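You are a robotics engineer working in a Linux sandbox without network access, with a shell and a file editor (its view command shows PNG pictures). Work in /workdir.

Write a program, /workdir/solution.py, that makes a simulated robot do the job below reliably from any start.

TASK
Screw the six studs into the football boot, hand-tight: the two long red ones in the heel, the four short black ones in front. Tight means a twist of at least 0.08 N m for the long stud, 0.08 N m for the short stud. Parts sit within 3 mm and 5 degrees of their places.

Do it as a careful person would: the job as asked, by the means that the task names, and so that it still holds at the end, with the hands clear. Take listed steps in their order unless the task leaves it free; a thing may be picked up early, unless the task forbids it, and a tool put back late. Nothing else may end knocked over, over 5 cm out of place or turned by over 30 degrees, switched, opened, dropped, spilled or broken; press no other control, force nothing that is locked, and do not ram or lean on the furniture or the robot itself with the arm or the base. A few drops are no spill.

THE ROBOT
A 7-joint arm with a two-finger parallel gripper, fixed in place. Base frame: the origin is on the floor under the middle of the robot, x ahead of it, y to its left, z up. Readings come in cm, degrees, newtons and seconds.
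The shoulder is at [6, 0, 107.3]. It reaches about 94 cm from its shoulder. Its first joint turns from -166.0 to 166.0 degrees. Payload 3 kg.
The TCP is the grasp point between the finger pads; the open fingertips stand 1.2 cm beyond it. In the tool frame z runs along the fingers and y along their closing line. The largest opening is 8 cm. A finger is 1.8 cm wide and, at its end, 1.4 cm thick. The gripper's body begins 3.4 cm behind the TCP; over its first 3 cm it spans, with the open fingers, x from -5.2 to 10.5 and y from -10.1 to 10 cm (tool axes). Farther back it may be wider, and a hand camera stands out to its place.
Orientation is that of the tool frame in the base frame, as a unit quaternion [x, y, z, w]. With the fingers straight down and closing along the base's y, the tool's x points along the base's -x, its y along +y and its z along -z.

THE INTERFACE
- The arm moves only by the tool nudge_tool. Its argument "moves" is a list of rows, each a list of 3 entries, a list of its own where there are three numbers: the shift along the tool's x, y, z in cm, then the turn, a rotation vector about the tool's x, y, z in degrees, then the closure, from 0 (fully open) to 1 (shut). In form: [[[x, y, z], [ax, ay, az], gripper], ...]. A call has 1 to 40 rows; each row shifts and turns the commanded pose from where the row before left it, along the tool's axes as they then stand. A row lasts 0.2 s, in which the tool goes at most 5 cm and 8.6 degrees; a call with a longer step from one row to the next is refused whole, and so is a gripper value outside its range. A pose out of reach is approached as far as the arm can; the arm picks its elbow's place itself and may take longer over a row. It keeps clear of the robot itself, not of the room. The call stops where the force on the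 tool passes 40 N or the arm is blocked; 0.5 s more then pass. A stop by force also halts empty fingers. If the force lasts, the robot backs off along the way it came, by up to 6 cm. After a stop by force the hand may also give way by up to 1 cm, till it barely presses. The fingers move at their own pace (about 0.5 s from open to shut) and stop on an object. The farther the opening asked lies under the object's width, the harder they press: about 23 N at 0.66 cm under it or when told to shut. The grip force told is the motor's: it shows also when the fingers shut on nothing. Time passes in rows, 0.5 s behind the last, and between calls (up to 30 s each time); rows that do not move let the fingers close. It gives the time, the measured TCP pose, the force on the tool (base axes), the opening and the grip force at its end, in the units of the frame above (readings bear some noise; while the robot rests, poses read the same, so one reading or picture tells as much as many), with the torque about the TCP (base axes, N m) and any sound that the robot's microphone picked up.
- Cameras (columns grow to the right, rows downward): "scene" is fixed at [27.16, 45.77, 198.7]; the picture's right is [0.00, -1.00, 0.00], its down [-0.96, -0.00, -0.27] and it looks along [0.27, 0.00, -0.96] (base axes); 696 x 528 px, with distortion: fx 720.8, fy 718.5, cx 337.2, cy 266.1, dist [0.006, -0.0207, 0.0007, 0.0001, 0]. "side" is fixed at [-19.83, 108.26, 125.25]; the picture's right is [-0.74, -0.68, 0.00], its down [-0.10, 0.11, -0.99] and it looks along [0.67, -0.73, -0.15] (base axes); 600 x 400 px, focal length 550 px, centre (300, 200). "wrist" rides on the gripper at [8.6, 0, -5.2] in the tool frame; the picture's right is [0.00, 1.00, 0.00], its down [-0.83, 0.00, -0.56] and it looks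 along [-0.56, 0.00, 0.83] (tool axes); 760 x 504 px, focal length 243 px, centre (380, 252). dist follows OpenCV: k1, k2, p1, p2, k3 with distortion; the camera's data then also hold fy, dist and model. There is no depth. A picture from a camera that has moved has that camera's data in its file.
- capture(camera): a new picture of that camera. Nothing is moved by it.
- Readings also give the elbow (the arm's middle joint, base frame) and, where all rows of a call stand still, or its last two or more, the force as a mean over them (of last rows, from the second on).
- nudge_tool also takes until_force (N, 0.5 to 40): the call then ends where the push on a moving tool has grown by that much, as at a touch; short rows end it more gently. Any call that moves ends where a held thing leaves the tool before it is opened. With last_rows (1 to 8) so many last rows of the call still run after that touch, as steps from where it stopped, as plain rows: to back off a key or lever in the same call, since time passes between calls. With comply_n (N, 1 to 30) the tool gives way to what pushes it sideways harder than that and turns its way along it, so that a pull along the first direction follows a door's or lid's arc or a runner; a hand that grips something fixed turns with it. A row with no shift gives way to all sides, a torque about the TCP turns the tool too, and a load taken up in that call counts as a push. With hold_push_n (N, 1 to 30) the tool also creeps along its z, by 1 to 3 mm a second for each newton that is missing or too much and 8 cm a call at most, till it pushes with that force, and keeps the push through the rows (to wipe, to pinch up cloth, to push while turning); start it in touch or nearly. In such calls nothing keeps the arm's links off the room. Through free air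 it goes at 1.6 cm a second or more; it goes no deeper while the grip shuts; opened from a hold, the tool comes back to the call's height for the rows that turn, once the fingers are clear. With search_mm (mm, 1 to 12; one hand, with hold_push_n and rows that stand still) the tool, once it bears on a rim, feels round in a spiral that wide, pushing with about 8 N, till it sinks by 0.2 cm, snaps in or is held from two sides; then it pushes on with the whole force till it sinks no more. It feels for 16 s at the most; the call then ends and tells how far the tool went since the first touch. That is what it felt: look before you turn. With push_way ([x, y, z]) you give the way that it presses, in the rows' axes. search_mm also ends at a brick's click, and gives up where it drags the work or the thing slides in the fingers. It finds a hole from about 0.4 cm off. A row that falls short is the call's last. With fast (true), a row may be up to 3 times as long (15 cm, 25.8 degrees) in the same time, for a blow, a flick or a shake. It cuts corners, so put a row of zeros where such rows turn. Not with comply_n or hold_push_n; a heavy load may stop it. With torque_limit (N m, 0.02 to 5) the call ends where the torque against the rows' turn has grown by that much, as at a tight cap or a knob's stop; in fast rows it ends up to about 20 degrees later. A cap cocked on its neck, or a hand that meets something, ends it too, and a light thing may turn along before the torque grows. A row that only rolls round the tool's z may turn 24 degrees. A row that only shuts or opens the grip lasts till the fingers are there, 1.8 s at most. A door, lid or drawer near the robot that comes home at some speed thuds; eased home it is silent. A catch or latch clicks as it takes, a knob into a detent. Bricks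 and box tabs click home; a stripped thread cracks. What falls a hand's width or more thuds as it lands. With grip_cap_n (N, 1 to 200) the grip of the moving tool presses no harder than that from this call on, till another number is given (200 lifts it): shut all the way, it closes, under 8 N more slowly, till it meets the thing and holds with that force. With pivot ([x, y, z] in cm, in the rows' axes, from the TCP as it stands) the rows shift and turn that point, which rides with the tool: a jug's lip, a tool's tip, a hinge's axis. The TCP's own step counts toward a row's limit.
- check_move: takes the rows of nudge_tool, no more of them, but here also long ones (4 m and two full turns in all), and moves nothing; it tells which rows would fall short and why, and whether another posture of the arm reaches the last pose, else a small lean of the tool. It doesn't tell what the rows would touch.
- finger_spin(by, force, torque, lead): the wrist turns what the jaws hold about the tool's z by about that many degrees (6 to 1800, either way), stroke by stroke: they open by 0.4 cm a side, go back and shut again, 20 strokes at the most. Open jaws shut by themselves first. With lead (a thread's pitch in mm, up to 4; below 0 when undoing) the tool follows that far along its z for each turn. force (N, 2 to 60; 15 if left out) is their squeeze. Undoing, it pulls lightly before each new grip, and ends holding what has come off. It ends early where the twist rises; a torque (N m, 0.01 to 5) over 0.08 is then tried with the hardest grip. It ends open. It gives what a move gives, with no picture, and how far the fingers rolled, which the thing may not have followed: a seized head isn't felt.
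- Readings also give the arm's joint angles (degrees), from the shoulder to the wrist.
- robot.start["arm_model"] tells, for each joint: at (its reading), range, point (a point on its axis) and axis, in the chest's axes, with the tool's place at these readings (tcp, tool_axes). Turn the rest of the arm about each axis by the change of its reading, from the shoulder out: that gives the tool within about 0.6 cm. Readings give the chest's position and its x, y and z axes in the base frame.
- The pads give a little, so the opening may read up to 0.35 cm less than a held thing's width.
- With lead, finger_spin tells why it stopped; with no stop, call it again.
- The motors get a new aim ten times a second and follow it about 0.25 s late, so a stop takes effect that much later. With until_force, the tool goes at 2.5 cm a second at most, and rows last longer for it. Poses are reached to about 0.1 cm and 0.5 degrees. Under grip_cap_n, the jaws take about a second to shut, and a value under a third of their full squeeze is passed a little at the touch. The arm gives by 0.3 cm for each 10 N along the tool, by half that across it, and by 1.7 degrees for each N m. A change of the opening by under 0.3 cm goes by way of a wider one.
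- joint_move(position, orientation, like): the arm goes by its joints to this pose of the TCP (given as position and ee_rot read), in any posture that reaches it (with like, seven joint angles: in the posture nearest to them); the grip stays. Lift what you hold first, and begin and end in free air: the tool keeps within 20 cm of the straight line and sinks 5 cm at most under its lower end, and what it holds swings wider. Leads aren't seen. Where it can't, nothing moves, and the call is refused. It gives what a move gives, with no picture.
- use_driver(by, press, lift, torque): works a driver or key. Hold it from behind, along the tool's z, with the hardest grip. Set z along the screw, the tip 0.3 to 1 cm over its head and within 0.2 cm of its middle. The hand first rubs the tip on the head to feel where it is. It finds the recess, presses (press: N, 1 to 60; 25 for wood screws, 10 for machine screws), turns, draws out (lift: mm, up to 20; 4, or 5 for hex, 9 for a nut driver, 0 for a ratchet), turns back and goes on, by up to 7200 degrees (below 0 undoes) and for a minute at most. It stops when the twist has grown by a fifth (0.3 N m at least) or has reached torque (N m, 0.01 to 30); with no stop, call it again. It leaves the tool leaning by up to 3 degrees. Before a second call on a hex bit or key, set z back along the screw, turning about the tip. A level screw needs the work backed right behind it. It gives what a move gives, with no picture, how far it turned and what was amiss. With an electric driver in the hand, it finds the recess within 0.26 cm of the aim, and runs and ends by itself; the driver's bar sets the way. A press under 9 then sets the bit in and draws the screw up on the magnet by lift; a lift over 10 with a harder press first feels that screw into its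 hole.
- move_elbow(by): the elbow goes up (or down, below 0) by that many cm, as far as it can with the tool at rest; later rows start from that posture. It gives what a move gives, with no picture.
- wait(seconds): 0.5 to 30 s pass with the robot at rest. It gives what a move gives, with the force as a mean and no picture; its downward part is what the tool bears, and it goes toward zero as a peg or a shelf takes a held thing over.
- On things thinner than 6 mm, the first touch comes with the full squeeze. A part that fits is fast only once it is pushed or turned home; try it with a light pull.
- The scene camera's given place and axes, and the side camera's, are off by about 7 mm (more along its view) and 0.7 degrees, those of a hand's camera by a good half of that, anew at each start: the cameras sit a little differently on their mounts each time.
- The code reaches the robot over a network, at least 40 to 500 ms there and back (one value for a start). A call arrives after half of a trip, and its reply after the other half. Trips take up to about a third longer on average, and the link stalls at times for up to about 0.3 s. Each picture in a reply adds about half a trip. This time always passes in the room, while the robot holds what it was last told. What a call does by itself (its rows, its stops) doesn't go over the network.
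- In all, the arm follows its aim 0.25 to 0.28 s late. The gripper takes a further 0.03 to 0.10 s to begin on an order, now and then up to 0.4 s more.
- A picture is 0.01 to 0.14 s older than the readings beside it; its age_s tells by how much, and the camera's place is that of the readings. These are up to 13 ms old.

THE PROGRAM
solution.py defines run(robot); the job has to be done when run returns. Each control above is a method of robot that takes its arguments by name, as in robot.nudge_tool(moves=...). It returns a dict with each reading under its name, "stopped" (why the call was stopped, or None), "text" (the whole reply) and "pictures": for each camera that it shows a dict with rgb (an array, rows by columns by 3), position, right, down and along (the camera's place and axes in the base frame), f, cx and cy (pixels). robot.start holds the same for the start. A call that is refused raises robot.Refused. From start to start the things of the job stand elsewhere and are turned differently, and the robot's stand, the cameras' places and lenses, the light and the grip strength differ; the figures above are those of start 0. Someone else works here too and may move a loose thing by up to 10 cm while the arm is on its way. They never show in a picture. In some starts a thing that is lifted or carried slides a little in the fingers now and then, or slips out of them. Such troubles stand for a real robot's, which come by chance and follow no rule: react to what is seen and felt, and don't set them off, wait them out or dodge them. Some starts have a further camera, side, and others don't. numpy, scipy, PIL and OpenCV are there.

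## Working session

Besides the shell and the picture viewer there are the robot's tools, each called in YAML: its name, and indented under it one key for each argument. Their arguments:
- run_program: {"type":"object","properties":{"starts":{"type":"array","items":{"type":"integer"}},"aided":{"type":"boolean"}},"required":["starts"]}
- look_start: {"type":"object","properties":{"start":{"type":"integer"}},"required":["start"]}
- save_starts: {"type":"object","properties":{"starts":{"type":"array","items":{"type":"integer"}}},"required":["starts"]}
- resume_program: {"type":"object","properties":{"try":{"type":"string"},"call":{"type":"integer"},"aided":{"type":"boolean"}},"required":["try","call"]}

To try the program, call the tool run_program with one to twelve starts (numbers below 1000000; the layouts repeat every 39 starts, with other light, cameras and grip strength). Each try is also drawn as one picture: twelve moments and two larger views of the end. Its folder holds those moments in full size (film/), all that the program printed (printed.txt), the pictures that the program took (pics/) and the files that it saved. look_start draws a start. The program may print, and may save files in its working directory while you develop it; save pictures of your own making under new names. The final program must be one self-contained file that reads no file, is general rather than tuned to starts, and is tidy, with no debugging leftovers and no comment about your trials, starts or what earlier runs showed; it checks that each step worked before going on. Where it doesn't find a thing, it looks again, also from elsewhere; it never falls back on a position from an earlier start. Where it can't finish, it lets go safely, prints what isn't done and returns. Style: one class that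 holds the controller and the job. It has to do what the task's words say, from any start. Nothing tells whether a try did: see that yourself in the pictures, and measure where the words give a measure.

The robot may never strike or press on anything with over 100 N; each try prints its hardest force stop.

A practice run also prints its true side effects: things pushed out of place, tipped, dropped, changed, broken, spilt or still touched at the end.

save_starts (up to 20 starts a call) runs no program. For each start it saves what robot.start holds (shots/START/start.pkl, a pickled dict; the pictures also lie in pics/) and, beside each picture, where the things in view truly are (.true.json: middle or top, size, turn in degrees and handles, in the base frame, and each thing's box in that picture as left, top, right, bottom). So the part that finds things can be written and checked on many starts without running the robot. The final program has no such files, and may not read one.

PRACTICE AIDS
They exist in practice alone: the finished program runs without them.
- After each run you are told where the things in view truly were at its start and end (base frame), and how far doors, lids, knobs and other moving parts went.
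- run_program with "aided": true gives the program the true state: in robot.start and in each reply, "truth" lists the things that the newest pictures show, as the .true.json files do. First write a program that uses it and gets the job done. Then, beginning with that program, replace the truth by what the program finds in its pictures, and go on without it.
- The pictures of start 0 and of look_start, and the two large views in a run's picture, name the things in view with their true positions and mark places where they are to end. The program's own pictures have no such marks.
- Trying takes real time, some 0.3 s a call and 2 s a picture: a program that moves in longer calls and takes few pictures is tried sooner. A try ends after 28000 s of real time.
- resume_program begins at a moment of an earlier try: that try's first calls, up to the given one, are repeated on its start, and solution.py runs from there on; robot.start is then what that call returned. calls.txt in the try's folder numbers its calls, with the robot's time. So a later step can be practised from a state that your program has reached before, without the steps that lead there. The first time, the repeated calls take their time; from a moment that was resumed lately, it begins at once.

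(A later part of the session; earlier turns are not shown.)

```bash
cd /workdir; sed -n 520,1000p src/main.py
```

```text
        """Looks for the boot in the first pictures, then with the hand in other places."""
        cameras, pictures = ("scene", "wrist"), self.robot.start["pictures"]
        if any(self.match_boot(self.make_view(pictures[name])) for name in cameras):
            return
        above = self.shoulder + (self.place[2] - self.shoulder[2]) * UP
        toward = bearing(np.array(pictures["scene"]["along"]))
        for azimuth in np.clip(toward + np.array([-50, 0, 50, 25, -25]), -100, 100):
            try:
                self.swing_to(above + 42 * heading(azimuth), attitude(azimuth + 180, 0))
            except self.robot.Refused:
                continue
            if any(self.match_boot(self.capture(name)) for name in cameras):
                return
        raise RuntimeError("the boot was not found")

    def calibrate(self, views):
        """Fits the hand camera's mount and the sockets' places to the rings in all views."""
        seen = []
        for view in views:
            clear = self.past_hand(view)
            for x, y, radius in self.rings(view, self.origin[2]):
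                ring = np.array([x, y, self.origin[2]])
                miss = size(self.sockets - ring)
                rim = np.rint(self.project(view, ring + circle(1.0, 0))).astype(int)
                rim = np.clip(rim, 0, np.array(clear.shape[::-1]) - 1)
                if miss.min() < 2 and 0.6 < radius < 1 and clear[rim[:, 1], rim[:, 0]].all():
                    seen.append((view, miss.argmin(), self.project(view, ring)))
        if min(sum(k == socket for _, k, _ in seen) for socket in range(6)) < 3:
            return False

        def unpack(x):
            return x[:6], np.c_[x[7:].reshape(6, 2), np.full(6, x[6])]

        def misses(x):
            mount, sockets = unpack(x)
            for view in views:
                self.aim_view(view, mount)
            pixels = [self.project(view, sockets[k]) - pixel for view, k, pixel in seen]
            return np.r_[np.ravel(pixels) / 0.2, mount / 0.6]

        x = least_squares(misses, np.r_[self.mount, self.origin[2], self.sockets[:, :2].ravel()],
                          x_scale="jac", loss="soft_l1", f_scale=2).x
        self.mount, self.sockets = unpack(x)
        self.origin = self.sockets[:2].mean(0)
        self.yaw = bearing(self.sockets[2:4].mean(0) - self.origin)
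        return np.median(abs(misses(x))) < 2

    def measure_boot(self):
        """Looks at the boot from many sides; returns the views."""
        self.leave_start(*self.view_pose(9, -3, 0, 0, 0, 35))
        views = []
        for wish in ((9, -3, 0, 0, 0, 26), (9, -3, 0, 0, 15, 30), (9, -3, 0, 30, 0, 30)):
            views += self.look_at([wish])
            if views and self.match_boot(views[-1]):
                break
        for wishes in ([(6, 0, 0, -90, 10, 20), (6, 0, 0, -45, -20, 19), (9, 0, 0, 0, 22, 17),
                        (12, 0, 0, 45, -20, 19), (12, 0, 0, 90, 10, 20)],
                       [(9, 0, 0, 60, 15, 25), (9, 0, 0, 0, -20, 22), (9, 0, 0, -60, 15, 25)]):
            views += self.look_at(wishes)
            if self.calibrate(views):
                return views
        raise RuntimeError("the sockets could not be measured")

    # ------------------------------------------------------------------ the counter

    def look_around(self, thorough=False):
        """Views of the sole and the counter around the boot; thorough ones also from elsewhere."""
        wishes = [(27, -6, -10, 20, 12, 27), (9, -9, -10, 0, 15, 27),
                  (-11, -5, -10, -20, 12, 27), (9, 0, -3, 0, 30, 24)]
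        if thorough:
            wishes += [(-8, 4, -10, -80, 10, 28), (9, 5, -10, 0, 35, 36), (27, 4, -10, 80, 10, 28)]
        return self.look_at(wishes)

    def map_point(self, column, row, height=0.0):
        return self.on_boot(self.MAP_CORNER[0] + column / self.MAP_SCALE,
                            self.MAP_CORNER[1] + row / self.MAP_SCALE, height - self.SOLE_HEIGHT)

    def inner_distance(self, area):
        """How far inside an area of the map each place lies."""
        inside = np.pad(area, 1).astype(np.uint8)
        return cv2.distanceTransform(inside, cv2.DIST_L2, 3)[1:-1, 1:-1] / self.MAP_SCALE

    @staticmethod
    def colour_layers(view):
        """Red, grey, dark grey, wood, the wood's brightness against its surroundings, and one."""
        light = view.rgb.mean(2) + 6
        red = ramp(view.redness, 0.5, 0.8)
        grey = ramp(view.blueness, -0.27, -0.13) * (1 - red) * ramp(view.redness, -0.3, -0.15)
        wood = (1 - grey) * (1 - red) * ramp(view.redness, 0, 0.12)
        usual = cv2.blur(wood * light + 0.1, (91, 91)) / cv2.blur(wood + 1e-3, (91, 91))
        contrast = wood * np.clip(np.log(light / usual), -0.25, 0.25)
        return np.dstack([red, grey, grey * ramp(light / usual, 0.95, 0.65), wood, contrast,
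                          np.ones_like(red)]).astype(np.float32)

    def past_boot(self, view):
        """The pixels of a view that the boot and its stand do not cover."""
        mask = np.ones(view.redness.shape, np.float32)
        for top, yaw, length, width, radius in self.boot_solids():
            x, y = combinations((radius - length, length - radius),
                                (radius - width, width - radius))
            corners = top + x[:, None] * heading(yaw) + y[:, None] * heading(yaw + 90)
            rim = (corners[:, None] + circle(radius + 0.15, 0)).reshape(-1, 3)
            self.blank_out(mask, view, np.vstack([rim, rim - (top[2] - self.counter) * UP]))
        return mask

    def top_view(self, views, pictures, height):
        """The sum of the views' pictures, laid on the map at a height over the counter."""
        corner = self.map_point(0, 0, height)
        steps = self.map_point(1, 0, height) - corner, self.map_point(0, 1, height) - corner
        warps = [view.matrix @ np.column_stack([*steps, corner - view.eye]) for view in views]
        flags = cv2.INTER_LINEAR | cv2.WARP_INVERSE_MAP
        return sum(cv2.warpPerspective(picture, warp, self.MAP_SIZE, flags=flags)
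                   for picture, warp in zip(pictures, warps))

    def survey(self, views):
        """Maps the leaflet, the rack, the free counter and the loose studs."""
        if len(views) < 2:
            raise RuntimeError("the counter could not be looked at")
        whole = [self.colour_layers(view) * self.past_hand(view)[..., None] for view in views]
        low = [layers * self.past_boot(view)[..., None] for view, layers in zip(views, whole)]
        ground = self.top_view(views, low, 0)
        wood = ground[..., 3] > 0.6 * ground[..., 5] + 0.1
        if self.worktop is None:
            self.find_borders(wood, ~wood & (ground[..., 5] > 0.5))
        self.find_rack(self.top_view(views, low, self.RACK[2]))
        self.free_counter = self.inner_distance(wood)
        levels = {height: self.top_view(views, low, height) for height in (0.9, 1.4, 1.9, 2.4)}
        levels[self.SOLE_HEIGHT + 1] = self.top_view(views, whole, self.SOLE_HEIGHT + 1)
        self.find_studs(levels)

    def border(self, covered, x_from, x_to, y, way):
        """A point and the normal of the line where the wood ends, seen from y along way (+-1)."""
        scale, (x0, y0) = self.MAP_SCALE, self.MAP_CORNER
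        first = int((y - y0) * scale)
        columns = np.arange(int((x_from - x0) * scale), int((x_to - x0) * scale))
        solid = cv2.erode(covered[first::way, columns].astype(np.uint8),
                          np.ones((int(3 * scale), 1)), anchor=(0, 0))
        solid[-1] = 1
        rows, half = first + way * solid.argmax(0), len(columns) // 2
        slope = np.clip(np.median(rows[-half:] - rows[:half]) / (len(columns) - half), -0.4, 0.4)
        return (self.map_point(0, np.percentile(rows - slope * columns, 30)),
                way * heading(self.yaw + 90 + np.degrees(np.arctan(slope))))

    def find_borders(self, wood, covered):
        """The counter's outline and front edge, and the right end of the leaflet's foot."""
        patches = cv2.morphologyEx(wood.astype(np.uint8), cv2.MORPH_OPEN, np.ones((11, 11)))
        if not patches.any():
            raise RuntimeError("the counter was not found")
        outline = cv2.convexHull(cv2.findNonZero(patches))
        self.worktop = cv2.fillConvexPoly(np.zeros(wood.shape, np.float32), outline, 1)
        self.front = self.border(covered, -20, 30, -13, -1)
        foot, back = self.border(covered, -21, -6, -3, 1)
        line, end = foot + np.arange(0, 130, 0.5)[:, None] * np.cross(back, UP), 0
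        for depth in (5, 10):
            offsets = (line + depth * back - self.map_point(0, 0)) * self.MAP_SCALE
            column, row = (heading(self.yaw + np.array([0, 90])) @ offsets.T).astype(np.float32)
            bare = cv2.remap(wood.astype(np.float32), column[None], row[None], cv2.INTER_NEAREST)
            runs = np.r_[np.convolve(bare[0], np.ones(8), "valid") > 7.5, True]
            end = max(end, runs.argmax() + 4)
        self.leaflet = line[end], back

    def find_rack(self, layers):
        """The rack is a bar of wood that is lighter than the wood around it."""
        contrast = layers[..., 4] / np.maximum(layers[..., 5], 1)
        length, width, height = self.RACK
        reach = int((length + 2) * self.MAP_SCALE)
        y, x = np.mgrid[-reach:reach + 1, -reach:reach + 1] / self.MAP_SCALE
        best = -np.inf
        for angle in np.arange(-40, 40.1, 1.0):
            c, s, _ = heading(angle)
            outside = np.maximum(abs(x * c + y * s) - length, abs(y * c - x * s) - width)
            edges = ((abs(outside) < 0.8) * -np.sign(outside)).astype(np.float32)
            score = cv2.filter2D(contrast, -1, edges, borderType=cv2.BORDER_CONSTANT)
            _, peak, _, (column, row) = cv2.minMaxLoc(score)
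            if peak > best:
                best, top = peak, self.map_point(column, row, height)
                self.rack = top, self.yaw + angle, length + 0.1, width + 0.05, 0.1

    def stud_scores(self, layers):
        """How much each place of a top view looks like a long stud, and like a short one."""
        distance = np.hypot(*np.mgrid[-10:11, -10:11]) / self.MAP_SCALE
        zones = distance < 0.7, distance < 1.0, (distance > 1.4) & (distance < 2.0)
        sums = [cv2.filter2D(layers, -1, (zone / zone.sum()).astype(np.float32)) for zone in zones]
        core, whole, around = (total / np.maximum(total[..., 5:], 0.2) for total in sums)
        seen = ramp(sums[0][..., 5], 0.6, 1.6) * self.worktop
        grey = core[..., 1]
        stripe = np.max([np.minimum(np.roll(grey, step, (0, 1)), np.roll(grey, -step, (0, 1)))
                         for step in np.array([[0, 10], [7, 7], [10, 0], [7, -7]])], 0)
        grey_spot = grey - np.maximum(0.8 * around[..., 1], stripe) - whole[..., 0]
        return {True: (whole[..., 0] * 1.3 - around[..., 0]) * seen,
                False: grey_spot * ramp(whole[..., 2], 0.05, 0.25) * seen}

    def find_studs(self, levels):
        """A stud is a spot of its colour that all views put at the same place."""
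        spots = []
        for height, layers in levels.items():
            for long, score in self.stud_scores(layers).items():
                peaks = (score > 0.42) & (score >= cv2.dilate(score, np.ones((9, 9))))
                spots += [Record(middle=self.map_point(column, row, height), long=long,
                                 score=score[row, column]) for row, column in np.argwhere(peaks)]
        self.studs, found = [], []
        fitted = [Record(middle=self.sockets[k], long=k in self.HEEL) for k in self.standing]
        for spot in sorted(spots, key=lambda spot: -spot.score):
            borne = spot.middle[2] < self.origin[2] or self.gap(spot.middle - 1.5 * UP) < 0
            apart = all(size((spot.middle - other.middle)[:2])
                        > (3.0 if spot.long == other.long and spot.score < 0.7 else 1.6)
                        for other in fitted + found)
            if borne and apart and self.gap(spot.middle) > 0.2:
                found.append(spot)
        self.studs = found

    # ------------------------------------------------------------------ the pose of a stud

    def stud_points(self, long):
        """Rings of points on the shank, the flange, the hexagon and the cap."""
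        top = self.BODY_TOP[long]
        return np.vstack([circle(0.28, -self.SHANK), circle(0.28, 0),
                          circle(self.FLANGE_RADIUS, 0), circle(self.FLANGE_RADIUS, self.FLANGE),
                          circle(0.915, self.FLANGE, 6), circle(0.915, top, 6), circle(0.53, top),
                          circle(0.53, top + 0.27), circle(0.35, top + self.CAP)])

    def stud_middle(self, long):
        return UP * (self.BODY_TOP[long] + 0.15) / 2

    @staticmethod
    def fill_in(image, known, sigma):
        """The image as its known pixels around each place suggest it."""
        known = known.astype(np.float32) + 1e-5
        return (cv2.GaussianBlur(image * known[..., None], (0, 0), sigma)
                / cv2.GaussianBlur(known, (0, 0), sigma)[..., None])

    def close_up(self, view, middle):
        """The view as a camera turned toward middle would have it, at a fixed scale."""
        along, centre = unit(middle - view.eye), (self.CROP - 1) / 2
        right = unit(np.cross(view.axes[1], along))
        focal = self.CROP_SCALE * size(middle - view.eye)
        matrix = (np.array([[focal, 0, centre], [0, focal, centre], [0, 0, 1]])
                  @ np.array([right, np.cross(along, right), along]))
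        zoom = focal / view.lens[0, 0]
        layers = np.dstack([view.rgb, view.redness, view.blueness, self.past_hand(view)])
        if zoom < 0.8:
            layers = cv2.GaussianBlur(layers, (0, 0), 0.4 / zoom)
        layers = cv2.warpPerspective(layers, matrix @ np.linalg.inv(view.matrix), (self.CROP,) * 2)
        radius = np.hypot(*(np.mgrid[:self.CROP, :self.CROP] - centre)) / self.CROP_SCALE
        crop = Record(eye=view.eye, matrix=matrix, radius=radius, blur=max(0.7, 0.75 * zoom),
                      clear=(layers[..., 5:] > 0.9).astype(np.float32))
        self.sort_colours(crop, layers[..., :3], layers[..., 3], layers[..., 4])
        return crop

    def sort_colours(self, crop, rgb, redness, blueness):
        """Gives a close-up its levelled picture and its kinds of colour (not wood, red, metal),
        and leaves pale background out of it."""
        rim = (crop.clear[..., 0] > 0) & (crop.radius > 1.65)
        if rim.sum() < 50:
            raise RuntimeError("the stud is out of sight")
        light = rgb.mean(2) + 1
        usual = np.percentile(light[rim], 60)
        red = ramp(redness, 0.5, 0.85)
        tint = min(np.percentile(blueness[rim], 35), -0.25)
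        stud = np.maximum(red, ramp(blueness / tint, 0.85, 0.3))
        pale = (stud > 0.5) & (red < 0.5) & (light > usual)
        patches = cv2.connectedComponents(pale.astype(np.uint8))[1]
        background = pale & np.isin(patches, patches[crop.radius > 1.9])
        crop.clear[cv2.dilate(background.astype(np.uint8), np.ones((4, 4))) > 0] = 0
        rgb = rgb * np.minimum(1, 1.05 * usual / light)[..., None] / (0.6 * usual)
        core = (stud > 0.8) & (crop.radius < 1.2) & (crop.clear[..., 0] > 0)
        crop.body = np.percentile(rgb.mean(2)[core], 35) if core.any() else 0.6
        metal = stud * (1 - red) * ramp(rgb.mean(2) - crop.body, 0.15, 0.85)
        crop.rgb = rgb.astype(np.float32)
        crop.kinds = np.dstack([stud, red, metal]).astype(np.float32)
        crop.clutter = self.fill_in(crop.kinds, rim * crop.clear[..., 0], 4)

    def draw_stud(self, crop, stud, middle, turn):
        """A picture of labels: 0 nothing, 1 shank, 2 cap, 3 and 4 flange, 5 the hexagon's top,
        6 to 11 its sides."""
        seat = middle - turn @ self.stud_middle(stud.long)
        eye, top = (crop.eye - seat) @ turn, self.BODY_TOP[stud.long]
        pixels = self.project(crop, stud.points @ turn.T + seat)
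        pixels = np.rint(((pixels + 0.5) * self.SUBPIXELS - 0.5) * 16).astype(np.int32)
        shank, under, over, foot, head, cap = np.split(pixels, [36, 54, 72, 78, 84])
        sides = np.flatnonzero(heading(np.arange(30.0, 360, 60)) @ eye > 0.8).tolist()
        hexagon = [(np.r_[foot[[k, (k + 1) % 6]], head[[k, (k + 1) % 6]]], 6 + k) for k in sides]
        parts = [[(shank, 1)], [(np.r_[under, over], 3), (over if eye[2] > 0.1 else under, 4)],
                 hexagon + [(head, 5)] * bool(eye[2] > top), [(cap, 2)]]
        nearest = np.searchsorted([0, self.FLANGE, top], eye[2])
        labels = np.zeros((self.CROP * self.SUBPIXELS,) * 2, np.uint8)
        for i in sorted(range(4), key=lambda i: -abs(i - nearest)):
            for outline, label in parts[i]:
                cv2.fillConvexPoly(labels, cv2.convexHull(outline), label, 8, 4)
        return labels

    def paint(self, crop, labels, palette):
        """The labels in a palette's colours, as sharp as the close-up."""
        image = cv2.resize(np.take(palette, labels, 0), (self.CROP,) * 2,
                           interpolation=cv2.INTER_AREA)
        return cv2.GaussianBlur(image, (0, 0), crop.blur)

    def fit_colours(self, crop, stud, labels):
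        """The colours of the drawn faces, and the background, that explain the close-up best.
        On a black stud only the shank and the cap may be bright."""
        cover = self.paint(crop, labels, np.eye(12, dtype=np.float32))
        bare = cv2.erode((cover[..., 0] > 0.97) * crop.clear[..., 0], np.ones((2, 2)))
        behind = self.fill_in(crop.rgb, bare, 2)
        faces = (cover[..., 1:] * crop.clear).reshape(-1, 11)
        rest = ((crop.rgb - cover[..., :1] * behind) * crop.clear).reshape(-1, 3)
        body = faces[:, 2:].sum(1) ** 2
        plain = body @ rest / (body.sum() + 1e-3)
        palette = np.zeros((12, 4), np.float32)
        palette[0, 3] = 1
        palette[1:, :3] = plain + np.linalg.solve(faces.T @ faces + 0.5 * np.eye(11),
                                                  faces.T @ (rest - faces.sum(1)[:, None] * plain))
        if not stud.long:
            light = palette[1:, :3].mean(1) - crop.body
            allowed = light.clip([0.15, 0.5] + [-0.5] * 9, [2, 2] + [0.25] * 9)
            palette[1:, :3] += (allowed - light)[:, None]
        return palette, behind

    def differences(self, crops, stud, middle, turn, colours=None):
        """Differences between the close-ups and the drawn stud: in kinds of colour alone, or,
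        with colours (one entry for each close-up; None fits them anew), in the pictures too."""
        kinds = np.zeros((12, 4), np.float32)
        kinds[0, 3], kinds[1:, 0], kinds[3:, 1] = 1, 1, stud.long
        kinds[1:3, 2] = (0.4, 0.7) if stud.long else (0.65, 0.9)
        parts = []
        for i, crop in enumerate(crops):
            labels = self.draw_stud(crop, stud, middle, turn)
            drawn = self.paint(crop, labels, kinds)
            miss = (drawn[..., :3] + drawn[..., 3:] * crop.clutter - crop.kinds) * crop.clear
            parts.append(0.35 * miss)
            if colours:
                palette, behind = colours[i] or self.fit_colours(crop, stud, labels)
                drawn = self.paint(crop, labels, palette)
                miss = (drawn[..., :3] + drawn[..., 3:] * behind - crop.rgb) * crop.clear
                parts.append(miss / np.sqrt(1 + 4 * miss ** 2))
        return np.ravel(parts)

    def mismatch(self, crops, stud, middle, turn, exact=True):
        colours = [None] * len(crops) if exact else None
        return np.sum(self.differences(crops, stud, middle, turn, colours) ** 2)

    def refine(self, crops, stud, middle, turn, steps, exact=True, rounds=3):
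        """Improves a pose by multiples of steps (rows of shift and rotation vector).
        Returns the mismatch and the pose."""
        def pose(x):
            return middle + x @ steps[:, :3], rotation(x @ steps[:, 3:]) @ turn

        def misses(x):
            return self.differences(crops, stud, *pose(x), colours)

        x, colours = np.zeros(len(steps)), None
        for _ in range(rounds):
            if exact:
                colours = [self.fit_colours(crop, stud, self.draw_stud(crop, stud, *pose(x)))
                           for crop in crops]
            now = misses(x).astype(float)
            cost = now @ now
            slopes = np.array([misses(x + d) - misses(x - d) for d in np.eye(len(x))], float) / 2
            normal = slopes @ slopes.T
            normal += (0.01 * np.trace(normal) / len(x) + 1e-6) * np.eye(len(x))
            step, start = -np.linalg.solve(normal, slopes @ now), x
            for factor in (0.5, 1, 2, 4):
                trial = np.sum(misses(start + factor * step) ** 2, dtype=float)
                if trial < cost:
                    x, cost = start + factor * step, trial
            if abs(x - start).max() < 0.15:
                break
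        return cost, *pose(x)

    def polish(self, crops, stud, middle, turn, upright):
        """Finds how the hexagon is turned, and refines the pose on the pictures' own colours."""
        steps = np.diag([0.04] * 3 + [3.0] * 3)[[0, 1, 2, 5] if upright else slice(6)]
        for _ in range(2):
            spins = [turn @ rotation(angle * UP) for angle in np.arange(-30, 30, 7.5)]
            turn = min(spins, key=lambda spin: self.mismatch(crops, stud, middle, spin))
            cost, middle, turn = self.refine(crops, stud, middle, turn, steps)
        return cost, middle, turn

    def likeness(self, crop, stud):
        """How well the stud's colour fills its drawn outline and stands out from the rest."""
        inside = self.paint(crop, self.draw_stud(crop, stud, stud.middle, stud.turn),
                            (np.arange(12) > 2).astype(np.float32)) * crop.clear[..., 0]
        colour = crop.kinds[..., 1] if stud.long else crop.kinds[..., 0] - crop.kinds[..., 1]
        around = (crop.radius > 1.5) * (crop.radius < 1.9) * crop.clear[..., 0]
        return ((colour * inside).sum() / (inside.sum() + 5)
                - 0.7 * (colour * around).sum() / (around.sum() + 5))

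    def triangulate(self, views, stud):
        """Where the rays through the stud's patch of colour meet."""
        middle = stud.middle
        for _ in range(3):
            normal, target = 0.02 * np.eye(3), 0.02 * middle
            for crop in [self.close_up(view, middle) for view in views]:
                patch = np.maximum(crop.kinds - crop.clutter, 0)[..., int(stud.long)]
                patch = patch * crop.clear[..., 0] * (crop.radius < 1.7) + 1e-6
                m = cv2.moments(patch.astype(np.float32))
                ray = unit(np.linalg.solve(crop.matrix, [m["m10"], m["m01"], m["m00"]]))
                across = np.eye(3) - np.outer(ray, ray)
                normal, target = normal + across, target + across @ crop.eye
            middle = np.linalg.solve(normal, target)
        if size(middle - stud.middle) > 3:
            raise RuntimeError("the stud is not where it was")
        return middle

    def fit_pose(self, views, stud):
        """Sets the stud's pose from views of it, trying all ways in which it may rest."""
        stud.points, middle = self.stud_points(stud.long), self.triangulate(views, stud)
        crops = [self.close_up(view, middle) for view in views]
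        rests = (36, 10), (68, 12), (100, 18), (126, 12), (152, 8), (180, 1)
        turns = [Rotation.from_euler("ZY", (azimuth, tilt), degrees=True).as_matrix()
                 for tilt, count in rests for azimuth in np.arange(count) * 360 / count]
        seeds = []
        for turn in sorted(turns, key=lambda t: self.mismatch(crops, stud, middle, t, False)):
            if len(seeds) < 4 and all(turn[:, 2] @ seed[:, 2] < 0.7 for seed in seeds):
                seeds.append(turn)
        shifts = 0.06 * np.eye(6)[:3]
        rough = [self.refine(crops, stud, middle, np.eye(3), shifts, exact=False, rounds=4)]
        for turn in seeds:
            steps = np.vstack([shifts, np.c_[np.zeros((2, 3)), 5 * turn.T[:2]]])
            rough.append(self.refine(crops, stud, middle, turn, steps, exact=False, rounds=4))
        cost, middle, turn = self.polish(crops, stud, *rough[0][1:], upright=True)
        fits, least = [(0.88 * cost, middle, turn)], min(fit[0] for fit in rough)
        fits += [self.polish(crops, stud, middle, turn, upright=False)
                 for cost, middle, turn in rough[1:] if cost < 1.5 * least and turn[2, 2] < 0.98]
        _, stud.middle, stud.turn = min(fits, key=lambda fit: fit[0])
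        if min(self.likeness(crop, stud) for crop in crops) < 0.3:
            raise RuntimeError("the stud is not where it was")

    def has_moved(self, crop, stud):
        """Whether a close-up shows the stud gone, or plainly elsewhere."""
        if crop.clear[crop.radius < 1].mean() < 0.5:
            return False
        sight = unit(stud.middle - crop.eye)
        right = unit(np.cross(sight, UP))
        steps = 0.06 * np.array([np.r_[right, STILL], np.r_[np.cross(sight, right), STILL]])
        cost, middle, _ = self.refine([crop], stud, stud.middle, stud.turn, steps, rounds=6)
        better = cost < 0.55 * self.mismatch([crop], stud, stud.middle, stud.turn)
        return self.likeness(crop, stud) < 0.25 or (better and size(middle - stud.middle) > 0.3)

    def inspect(self, stud):
        """Looks at a stud closely from two sides and finds its pose; returns the views."""
        yaw, tilt, distance = combinations(np.arange(0, 360, 15), np.arange(-24, 25, 12),
                                           (6.5, 9, 12, 15))
        turns = attitude(yaw, tilt)
        places = stud.middle - turns[:, :, 2] * distance[:, None]
        sights = unit(places + turns @ self.CAMERA - stud.middle)
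        lines = stud.middle + sights[:, None] * np.array([1.5, 3, 5, 7, 9, 11, 13])[:, None]
        free = self.gap(lines, stud).min(1)
        wish = distance / 4 + 3 * ramp(free, 1.3, 0.5) + abs(angle_of(sights[:, 2]) - 38) / 20
        wish[free < 0.3] = np.inf
        views = []
        for _ in range(2):
            cost = wish + self.rate(places, turns, self.width)
            best = cost.argmin()
            if np.isinf(cost[best]):
                raise RuntimeError("the stud cannot be seen from close by")
            self.travel(places[best], turns[best])
            views.append(self.look())
            wish = wish + 8 * ramp(angle_of(sights @ sights[best]), 55, 0)
        self.fit_pose(views, stud)
        return views

    # ------------------------------------------------------------------ picking up

    def grip_place(self, seat, axis, turn, lean, start):
        """The TCP for pads that begin at start along the axis of a stud, held at that lean."""
        reach = abs(heading(lean)[..., :2]) @ self.PAD_HALF[::-1]
        return seat + axis * np.asarray(start + reach)[..., None] - self.PAD_MIDDLE * turn[..., 2]

    def attempts_at(self, stud):
        return [attempt for attempt in self.attempts if size(attempt.middle - stud.middle) < 1]

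    def possible_grips(self, stud, socket):
        """Grips with their costs. Best is one on the hexagon from which the stud can go straight
        in (direct), next one from which it can be propped up, last one askew to its axis."""
        axis = stud.turn[:, 2]
        seat = stud.middle - stud.turn @ self.stud_middle(stud.long)
        flats = stud.turn[:, :2] @ heading(np.arange(0.0, 180, 60))[:, :2].T
        square = bearing(flats[:, 0]) + 30 if axis[2] > 0.97 else bearing(axis)
        along_boot = self.yaw + np.add(*combinations((0, 90, 180, 270), (-5, 0, 5)))
        yaw, tilt, on_hexagon, lift, aside = combinations(
            np.r_[square + np.arange(0, 360, 15), along_boot], np.r_[-37:-26:3.5, -22.5:46:7.5],
```

```bash
cd /workdir; sed -n 1000,1453p src/main.py
```

```text
            np.r_[square + np.arange(0, 360, 15), along_boot], np.r_[-37:-26:3.5, -22.5:46:7.5],
            (1, 0), np.arange(0, 1.3, 0.15), (0, -0.4, 0.4))
        turns = attitude(yaw, tilt)
        local, closing = axis @ turns, turns[:, :, 1]
        skew = 90 - angle_of(abs(local[:, 1]))
        lean = np.degrees(np.arctan2(local[:, 0], -local[:, 2]))
        along, askew = unit(axis - local[:, 1:2] * closing), skew > 20

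        start = np.where(on_hexagon, self.PAD_OVER_SEAT, -0.2)
        places = self.grip_place(seat, along, turns, lean, start)
        places[askew] = stud.middle - self.PAD_MIDDLE * turns[askew, :, 2]
        places += closing * np.sum((stud.middle - places) * closing, 1, keepdims=True)
        places += lift[:, None] * UP + aside[:, None] * heading(yaw)

        touch = seat + along * np.where(on_hexagon, self.BODY_TOP[stud.long] - 0.15, 0.09)[:, None]
        touch[askew] = stud.middle
        on_pad = np.einsum("ni,nij->nj", touch - places, turns)[:, ::2] - (0, self.PAD_MIDDLE)
        bite = (self.PAD_HALF - abs(on_pad)).min(1)

        leans = np.arange(-50, 51, 10)
        can_enter = np.interp(lean, leans, [self.sweep(socket, t) is not None for t in leans])
        direct = ((on_hexagon > 0) & (skew < 12) & (abs(lean) < 52) & (aside == 0)
                  & (can_enter > 0.99))
        can_prop = ~askew & (lean < self.PROPPED_TILT + 47) & (lean > -self.PROPPED_TILT - 35)
        cost = np.select([direct, can_prop],
                         [abs(lean) / 25 + angle_of(abs(closing @ flats).max(1)) / 15,
                          6 + 2 * on_hexagon],
                         12 + 2 * on_hexagon + np.maximum(abs(lean) - 125, 0) / 10)
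        cost += np.minimum(skew, 110 - skew) / 8 + 3 * ramp(bite, 0.4, 0.05)
        cost += abs(tilt) / 60 + lift + 4 * abs(aside)
        for attempt in self.attempts_at(stud):
            cost[size(turn_between(attempt.turn, turns)) < 20] += 3
        cost[(bite < 0.08) | (askew & (on_hexagon > 0))] = np.inf
        return Record(places=places, turns=turns, cost=cost, direct=direct, askew=askew)

    def plan_grip(self, stud, socket):
        """The best grip that has room; where room is short, the fingers open less."""
        grips, best = self.possible_grips(stud, socket), Record(cost=np.inf)
        order = grips.cost.argsort()[:np.isfinite(grips.cost).sum()]
        for batch, (play, risk, extra), askew in itertools.product(
                np.split(order, np.arange(150, len(order), 150)),
                ((1.2, 0, 0), (0.65, 0, 1.2), (0.65, 0.35, 6)), (False, True)):
            some, opening = batch[grips.askew[batch] == askew], play + (2.5 if askew else 1.9)
            if not len(some) or grips.cost[some[0]] + extra > best.cost:
                continue
            places, turns = grips.places[some], grips.turns[some]
            cost = grips.cost[some] + extra + self.rate(places, turns, opening, stud,
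                                                        -self.APPROACH * turns[:, :, 2], risk)
            i = cost.argmin()
            if cost[i] < best.cost:
                best = Record(cost=cost[i], place=places[i], turn=turns[i], opening=opening,
                              direct=grips.direct[some[i]], askew=askew)
        return best

    def widen_trench(self, stud):
        """If the stud lies between the boot and the rack, draws the rack a little away from it."""
        top, yaw, length, width, _ = self.rack
        along, across = heading(yaw), heading(yaw + 90)
        x, y = (stud.middle - top) @ along, (stud.middle - top) @ across
        if self.rack_shifts > 1 or abs(x) > length + 2 or not 0 < y - width < 2.2:
            return False
        offset, tilt, dip = combinations((-11, -8, -5.5, -3.5, 3.5, 5.5, 8, 11),
                                         (-30, -33.5, -37), (0.5, 0.8))
        turns = attitude(yaw - 90, tilt)
        tips = (top + (x + offset)[:, None] * along - dip[:, None] * UP
                + (width + 0.25 - dip * np.tan(np.radians(tilt)))[:, None] * across)
        places, back = tips - turns @ (0.9, 0, 1.2), -self.APPROACH * turns[:, :, 2]
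        cost = self.rate(places, turns, 0, approach=back, risk=0.35) + abs(offset) / 5 - 3 * dip
        cost[abs(x + offset) > length] = np.inf
        best = cost.argmin()
        if np.isinf(cost[best]):
            return False
        self.set_fingers(0)
        self.travel(places[best] + back[best], turns[best])
        self.settle(places[best] + back[best], turns[best], within=0.15)
        self.glide(places[best], turns[best], step=0.3, until_force=3)
        self.rack_shifts += 1
        self.glide(self.place - 2.0 * across, step=0.2, until_force=12)
        self.glide(self.place + 0.5 * across + 0.5 * UP)
        return True

    def look_again(self, stud, views):
        """Checks and refines the stud's pose with one more view; returns how far it shifts."""
        before = stud.middle
        crops = [self.close_up(view, before) for view in views + [self.look()]]
        moved = self.has_moved(crops[-1], stud)
        upright = stud.turn[2, 2] > 0.9999
        _, stud.middle, stud.turn = self.polish(crops, stud, before, stud.turn, upright)
        if moved or size(stud.middle - before) > 0.4:
            raise RuntimeError("the stud is not where it was")
        off_propped = self.PROPPED_TILT - angle_of(stud.turn[2, 2])
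        if abs(off_propped) < 8:
            stud.turn = rotation(off_propped * unit(np.cross(UP, stud.turn[:, 2]))) @ stud.turn
        return stud.middle - before

    def grasp(self, stud, grip):
        """Shuts the fingers on the stud, which they centre and lay flat between them."""
        opening = self.set_fingers(0)
        self.studs = [other for other in self.studs if other is not stud]
        if not 1.3 < opening < 2.9:
            raise RuntimeError("the fingers did not get the stud")
        stud.middle = (stud.middle - self.place) @ self.turn * (1, 0, 1)
        stud.turn = self.turn.T @ stud.turn
        if not grip.askew:
            axis = unit(stud.turn[:, 2] * (1, 0, 1))
            stud.turn = np.column_stack([(0, 1, 0), np.cross(axis, (0, 1, 0)), axis])
        self.held, self.lifts = stud, self.lifts + 1
        return opening

    def pick_up(self, stud, views, socket):
        """Takes an inspected stud; tells whether it is held so that it can go into the socket."""
        grip = self.plan_grip(stud, socket)
        if (grip.cost > 30 or len(self.attempts_at(stud)) > 2) and self.widen_trench(stud):
            raise RuntimeError("the rack had to be shifted to make room")
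        if np.isinf(grip.cost):
            raise RuntimeError("there is no room to take the stud")
        self.attempts[-1] = Record(middle=stud.middle, turn=grip.turn)
        back = -self.APPROACH * grip.turn[:, 2]
        self.set_fingers(grip.opening)
        self.travel(grip.place + back, grip.turn)
        place = grip.place + self.look_again(stud, views) * (1, 1, 0.5)
        self.settle(place + back, grip.turn, within=0.15)
        if not self.glide(place, grip.turn, step=0.4, until_force=5):
            self.settle(place, grip.turn, within=0.12)
        elif size(self.place - place) > 0.25:
            raise RuntimeError("something is in the fingers' way")
        opening = self.grasp(stud, grip)
        if self.glide(self.place + 2.5 * UP, step=0.5, until_force=15):
            raise RuntimeError("the stud does not come free")
        self.attempts.pop()
        return grip.direct and opening < self.ON_FLANGE

    # ------------------------------------------------------------------ setting down

    def free_spots(self):
        """Places on the counter with room around them, and a cost for each one that is crowded,
        near an edge or far off."""
        rows, columns = 5 * np.array(np.nonzero(self.free_counter[::5, ::5] > 2.5))
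        spots = self.map_point(columns, rows)
        cost = (2 * ramp(self.gap(spots + 9 * UP), 9, 3)
                + 2 * ramp(self.free_counter[rows, columns], 7, 2.5)
                + 4 * ramp(self.inner_distance(self.worktop)[rows, columns], 8, 2.5)
                + 6 * ramp(size((spots - self.shoulder)[:, :2]), 68, 84)
                + size(spots - self.place) / 60)
        chosen, clear = [], self.gap(spots + 3 * UP) > 2.9
        while clear.any() and len(chosen) < 14:
            chosen.append(np.where(clear, cost, np.inf).argmin())
            clear &= size(spots - spots[chosen[-1]]) > 3.5
        if not chosen:
            raise RuntimeError("there is no free counter")
        return spots[chosen], cost[chosen]

    def plan_set_down(self):
        """The pose that puts the held stud on the counter: propped up if the hand can tilt
        enough for that, else lying, and pointing where the next grip has room."""
        stud, (spots, spot_cost), tilts = self.held, self.free_spots(), np.arange(-30, 46, 3.0)
        slants = angle_of((attitude(0, tilts) @ stud.turn[:, 2])[:, 2])
        tilt_cost = (np.minimum(abs(slants - self.PROPPED_TILT) / 2, 6 + abs(slants - 97) / 8)
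                     + abs(tilts) / 40)
        spot, yaw, choice = (values.astype(int) for values in combinations(
            np.arange(len(spots)), np.arange(0, 360, 20), tilt_cost.argsort()[[0, 1, 2, 4, 7]]))
        turns = attitude(yaw, tilts[choice])
        points = stud.middle + (stud.points - self.stud_middle(stud.long)) @ stud.turn.T
        places = spots[spot] - (turns @ stud.middle) * (1, 1, 0)
        places[:, 2] -= (points @ turns[:, 2].T).min(0)
        cost = (spot_cost[spot] + tilt_cost[choice]
                + self.rate(places + 0.45 * UP, turns, 3.0, approach=2 * UP))
        if np.isinf(cost.min()):
            raise RuntimeError("there is no room to set the stud down")
        good = np.flatnonzero(cost < cost.min() + 10)
        pointing, next_cost = bearing(turns[good] @ stud.turn[:, 2]), np.full(len(good), 10.0)
        for grips in (attitude(pointing, -22), attitude(pointing + 180, 30)):
            next_cost = np.minimum(next_cost, self.rate(spots[spot[good]] + 2.3 * UP, grips, 3.0,
                                                        approach=-self.APPROACH * grips[:, :, 2]))
        best = good[(cost[good] + next_cost).argmin()]
        return places[best], turns[best]

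    def set_down(self):
        stud, (place, turn) = self.held, self.plan_set_down()
        self.travel(place + 2 * UP, turn)
        self.glide(place + 1.0 * UP, turn, step=0.3, until_force=3)
        self.glide(place - 0.5 * UP, turn, step=0.08, until_force=2.5)
        stud.middle = self.place + self.turn @ stud.middle
        self.set_fingers(self.reading["opening"] + 1.2)
        self.studs.insert(0, stud)
        self.glide(self.place - self.APPROACH * turn[:, 2], step=0.8)

    # ------------------------------------------------------------------ screwing in

    def socket_pose(self, socket, yaw, lean, height):
        """The pose that holds a stud whose seat is that high over the socket."""
        seat, turn = self.sockets[socket] + height * UP, attitude(yaw, lean)
        return self.grip_place(seat, UP, turn, lean, self.PAD_OVER_SEAT), turn

    def sweep(self, socket, lean):
        """The longest clockwise stroke possible over a socket at that lean: first yaw and span."""
        yaws = np.arange(360.0, 0, -10)
        places, turns = self.socket_pose(socket, yaws, lean, 0.1)
        held, self.held = self.held, None
        free = np.isfinite(self.rate(places, turns, self.STROKE_OPENING, approach=2 * UP))
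        self.held = held
        joints = self.postures(places, turns)[0]
        onward = free & np.roll(free, -1) & (abs(np.roll(joints, -1, 0) - joints).max(1) < 25)
        spans = [np.r_[np.roll(onward, -i), False].argmin() for i in range(len(yaws))]
        first = int(np.argmax(spans))
        return (yaws[first], 10 * spans[first]) if spans[first] > 1 else None

    def caught(self):
        """Whether the thread's mouth holds the shank from two sides."""
        start, side, stops = self.place + 0.03 * UP, self.turn[:, 1], []
        for way in (1, -1):
            if not self.glide(start + 0.4 * way * side, step=0.05, until_force=3.5):
                self.glide(start)
                return False
            stops.append(self.place)
        return size(stops[0] - stops[1]) < 0.3

    def feel_for_thread(self):
        """Slides the shank in a widening spiral until the thread's mouth holds it."""
        if self.caught():
            return True
        part = np.sqrt(np.arange(1, 71) / 70)
        spiral = self.place + heading(1080 * part) * 0.7 * part[:, None]
        for arc in np.split(spiral, [20, 45]):
            self.glide(arc[0], step=0.1, until_force=3)
            if self.follow(arc, [self.turn] * len(arc), until_force=3) and self.caught():
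                return True
        return False

    def start_thread(self, socket):
        """Sets the held stud's shank into the socket and gives it a first turn."""
        stud = self.held
        shank_end = stud.middle - stud.turn @ (self.stud_middle(stud.long) + self.SHANK * UP)
        for error in (0, 6, -6):
            lean = np.degrees(np.arctan2(stud.turn[0, 2], -stud.turn[2, 2])) + error
            stroke = self.sweep(socket, lean)
            if stroke is None:
                continue
            turn = attitude(stroke[0], lean)
            place = self.sockets[socket] - turn @ shank_end
            self.travel(place + 1.5 * UP, turn)
            self.settle(place + 1.0 * UP, turn)
            touched = self.glide(place - 0.7 * UP, turn, step=0.1, until_force=3)
            if touched and self.feel_for_thread():
                self.glide(self.place - 0.5 * UP, step=0.06, until_force=3)
                self.sockets[socket, :2] = (self.place + self.turn @ shank_end)[:2]
                self.standing[socket] = Record(height=self.SHANK + 0.05, flat=None)
                self.stroke(socket, min(stroke[1], 180))
                return
            self.glide(self.place + 1.5 * UP, step=0.5)
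        raise RuntimeError("the thread was not found")

    def turn_about(self, socket, angle, push=0.0, step=23.5, **guards):
        """Turns the hand clockwise about the socket; tells whether a guard ended that."""
        hole, upright = self.sockets[socket], self.turn[2, 2] < -0.9995
        count = int(abs(angle) / (step if upright else min(step, 8.3))) + 1
        if upright:
            shift = ((hole - self.place) * (1, 1, 0) - push * UP) @ self.turn
            return self.nudge([(shift, STILL)] + [(STILL, angle / count * UP)] * count, **guards)
        spins = rotation(-angle * np.arange(1, count + 1)[:, None] / count * UP)
        places = hole + spins @ (self.place - hole) - push * UP
        return self.follow(places, spins @ self.turn, **guards)

    def centre_socket(self, socket):
        """Shut fingers show where the stud stands along their closing line."""
        line = unit(self.turn[:, 1] * (1, 1, 0))
        self.sockets[socket] += 0.8 * line * (line @ (self.place - self.sockets[socket]))

    def stroke(self, socket, angle):
        """Turns the gripped stud and lets go of it; tells whether it was tight. A rise of
        the twist counts only if a slow turn after it meets the full torque too."""
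        stud, start = self.standing[socket], bearing(self.turn[:, 1])
        self.centre_socket(socket)
        for way, push, step in ((angle, 0.08, 23.5), (16, 0, 1.0)):
            missing = max(self.TIGHT_TORQUE - self.reading["moment"][2], 0.05)
            tight = self.turn_about(socket, way, push, step, torque_limit=missing)
            if not tight:
                break
            self.nudge([(STILL, STILL)] * 3)
        self.centre_socket(socket)
        end, on_corners = bearing(self.turn[:, 1]), self.reading["opening"] > 1.72
        stud.height -= (angle / 2 + wrap(start - end - angle / 2)) / 360 * self.PITCH
        stud.flat = end + 90 + 30 * on_corners
        self.set_fingers(self.STROKE_OPENING)
        return tight

    def best_stroke(self, socket):
        """The lean, first yaw and span of the strokes that suit a socket best."""
        strokes = [(lean, *stroke) for lean in (0, -10, 10, -17, 17, -24, 24, -31, 31)
                   if (stroke := self.sweep(socket, lean)) and stroke[1] >= 70]
        if not strokes:
            raise RuntimeError("there is no room to turn the stud")
        return max(strokes, key=lambda stroke: stroke[2] - 1.5 * abs(stroke[0]))

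    def tighten(self, socket):
        """Turns the standing stud in, stroke by stroke, until the wrist feels it tight.
        Each stroke begins as much later as brings the pads onto flats of the hexagon."""
        stud, (lean, first, span) = self.standing[socket], self.best_stroke(socket)
        for _ in range(60):
            late = (first - stud.flat + 3) % 60 - 3
            place, turn = self.socket_pose(socket, first - late, lean, max(stud.height, 0))
            tilt, yaw = 90 - angle_of(self.turn[2, 0]), bearing(self.turn[:, 1]) + 90
            if abs(tilt - lean) < 2 and size(self.place - self.sockets[socket]) < 2.7:
                self.turn_about(socket, late - ((first - yaw + 30) % 360 - 30))
            else:
                self.glide(self.place + 2 * UP, step=0.8)
                self.travel(place + 2 * UP, turn)
                self.settle(place + 2 * UP, turn)
                if self.glide(place, turn, step=0.4, until_force=5):
                    raise RuntimeError("something is in the fingers' way")
            self.settle(place, turn)
            opening = self.set_fingers(0)
            if opening < 1.3 or not -0.3 < stud.height < 1:
                raise RuntimeError("the stud does not go in")
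            if opening > self.ON_FLANGE:
                stud.height = max(stud.height, 0) + 0.15
                self.set_fingers(self.STROKE_OPENING)
            elif self.stroke(socket, span - late):
                return
        raise RuntimeError("the stud does not get tight")

    def height_seen(self, socket):
        """How far the seat of the stud under the hand is seen to stand over the sole."""
        long = socket in self.HEEL
        stud = Record(long=long, points=self.stud_points(long))
        middle = self.sockets[socket] + self.stud_middle(long)
        crop = self.close_up(self.look(), middle)
        steps = np.array([np.r_[0.04 * UP, STILL], np.r_[STILL, 3 * UP]])
        fits = [self.refine([crop], stud, middle + height * UP, rotation(spin * UP), steps)
                for height, spin in itertools.product((0, 0.25, 0.5), (0, 20, 40))]
        _, stud.middle, stud.turn = min(fits, key=lambda fit: fit[0])
        return stud.middle[2] - middle[2] if self.likeness(crop, stud) > 0.3 else np.inf

    # ------------------------------------------------------------------ the job

    def adopt(self, stud):
        """Takes note of an inspected stud that already stands in a socket of its kind."""
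        offsets = stud.middle - self.stud_middle(stud.long) - self.sockets
        socket = int(size(offsets).argmin())
        if (stud.long != (socket in self.HEEL) or stud.turn[2, 2] < 0.98
                or np.any(abs(offsets[socket]) > (0.35, 0.35, 0.9))):
            return False
        flat = bearing(stud.turn[:, 0]) + 90
        self.standing[socket] = Record(height=offsets[socket, 2], flat=flat)
        self.studs = [other for other in self.studs if other is not stud]
        return True

    def fetch(self, socket):
        """Starts a stud in the socket, or brings one into a better pose for that."""
        studs = [stud for stud in self.studs if stud.long == (socket in self.HEEL)]
        if not studs:
            raise RuntimeError("no stud of that kind is in sight")
        on_sole = [stud.middle[2] > self.origin[2] for stud in studs]
        failures = [len(self.attempts_at(stud)) for stud in studs]
        stud = studs[np.argmin(np.array(failures) - 2 * np.array(on_sole))]
        self.attempts.append(Record(middle=stud.middle, turn=np.eye(3)))
        self.set_fingers(6.0)
        views = self.inspect(stud)
        if self.adopt(stud):
            self.set_fingers(self.STROKE_OPENING)
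        elif self.pick_up(stud, views, socket):
            self.start_thread(socket)
        else:
            self.set_down()

    def finish(self, socket):
        """Tightens the socket's stud, and checks that it is down on the sole."""
        self.tighten(socket)
        self.glide(self.place + 2.5 * UP, step=0.8)
        if min(self.standing[socket].height, self.height_seen(socket)) > 0.15:
            raise RuntimeError("the stud binds before it is down on the sole")
        self.done.add(socket)
        print(f"The {self.SOCKET_NAMES[socket]} stud is in and tight.")

    def let_go(self):
        """Frees the hand without dropping anything, and draws it back. A stud that does not
        follow a light pull has caught its thread and stays where it is."""
        if self.held and not self.glide(self.place + 2 * UP, step=0.3, until_force=8):
            try:
                self.set_down()
                return
            except RuntimeError:
                if self.held:
                    below = self.place + (self.counter - self.place[2]) * UP
                    self.glide(below, step=0.3, until_force=3)
        if not self.width and self.reading["opening"] > 0.9:
            self.set_fingers(self.reading["opening"] + 1.1)
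        self.glide(self.place - 2.5 * self.turn[:, 2], step=0.8)
        self.set_fingers(self.STROKE_OPENING)

    def recover(self, thorough):
        """Finds out anew where the studs are that are not yet tight."""
        self.let_go()
        views = self.look_around(thorough)
        self.standing = {k: self.standing[k] for k in self.done}
        self.survey(views)
        self.troubled = False

    def fit(self, socket):
        """Works on a socket until its stud is tight or there have been too many setbacks."""
        setbacks = 0
        for _ in range(14):
            if socket in self.done or setbacks > 3:
                return
            try:
                if self.troubled:
                    self.recover(thorough=setbacks > 1)
                if socket in self.standing:
                    self.finish(socket)
                else:
                    self.fetch(socket)
            except self.troubles as trouble:
                print(f"At the {self.SOCKET_NAMES[socket]} socket:", trouble)
                self.troubled, setbacks = True, setbacks + 1

    def fit_all(self):
        """Goes over the open sockets again as long as studs can be picked up for them."""
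        for _ in range(4):
            lifts = self.lifts
            for socket in range(6):
                self.fit(socket)
            if self.lifts == lifts:
                return

    def withdraw(self):
        """Leaves the hand empty and clear of the boot."""
        for _ in range(3):
            try:
                if self.troubled:
                    self.let_go()
                self.travel(*self.view_pose(9, -3, 0, 0, 0, 26))
                return
            except self.troubles as trouble:
                print("Drawing back:", trouble)
                self.troubled = True

    def run(self):
        try:
            self.find_boot()
            self.survey(self.measure_boot() + self.look_around())
        except self.troubles as trouble:
            print("The job cannot be begun:", trouble)
        else:
            self.fit_all()
            self.withdraw()
        missing = [name for k, name in enumerate(self.SOCKET_NAMES) if k not in self.done]
        if missing:
            print("Not done: the stud of these sockets is not in and tight:", ", ".join(missing))
        else:
            print("All six studs are in and tight.")


def run(robot):
    StudFitter(robot).run()
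```

```bash
cd /workdir; cp src/main.py solution.py; cmp src/main.py solution.py && echo same; grep -nE "pickle|open\(|log\.txt|dbg|truth|imwrite|\.save" solution.py; python3 -c "import ast;ast.parse(open('solution.py').read());print('ok')"; python3 -m pyflakes solution.py 2>/dev/null; md5sum solution.py
```

```text
same
ok
745ae5f9c5e98db1e986bbd0348d44f6  solution.py
```

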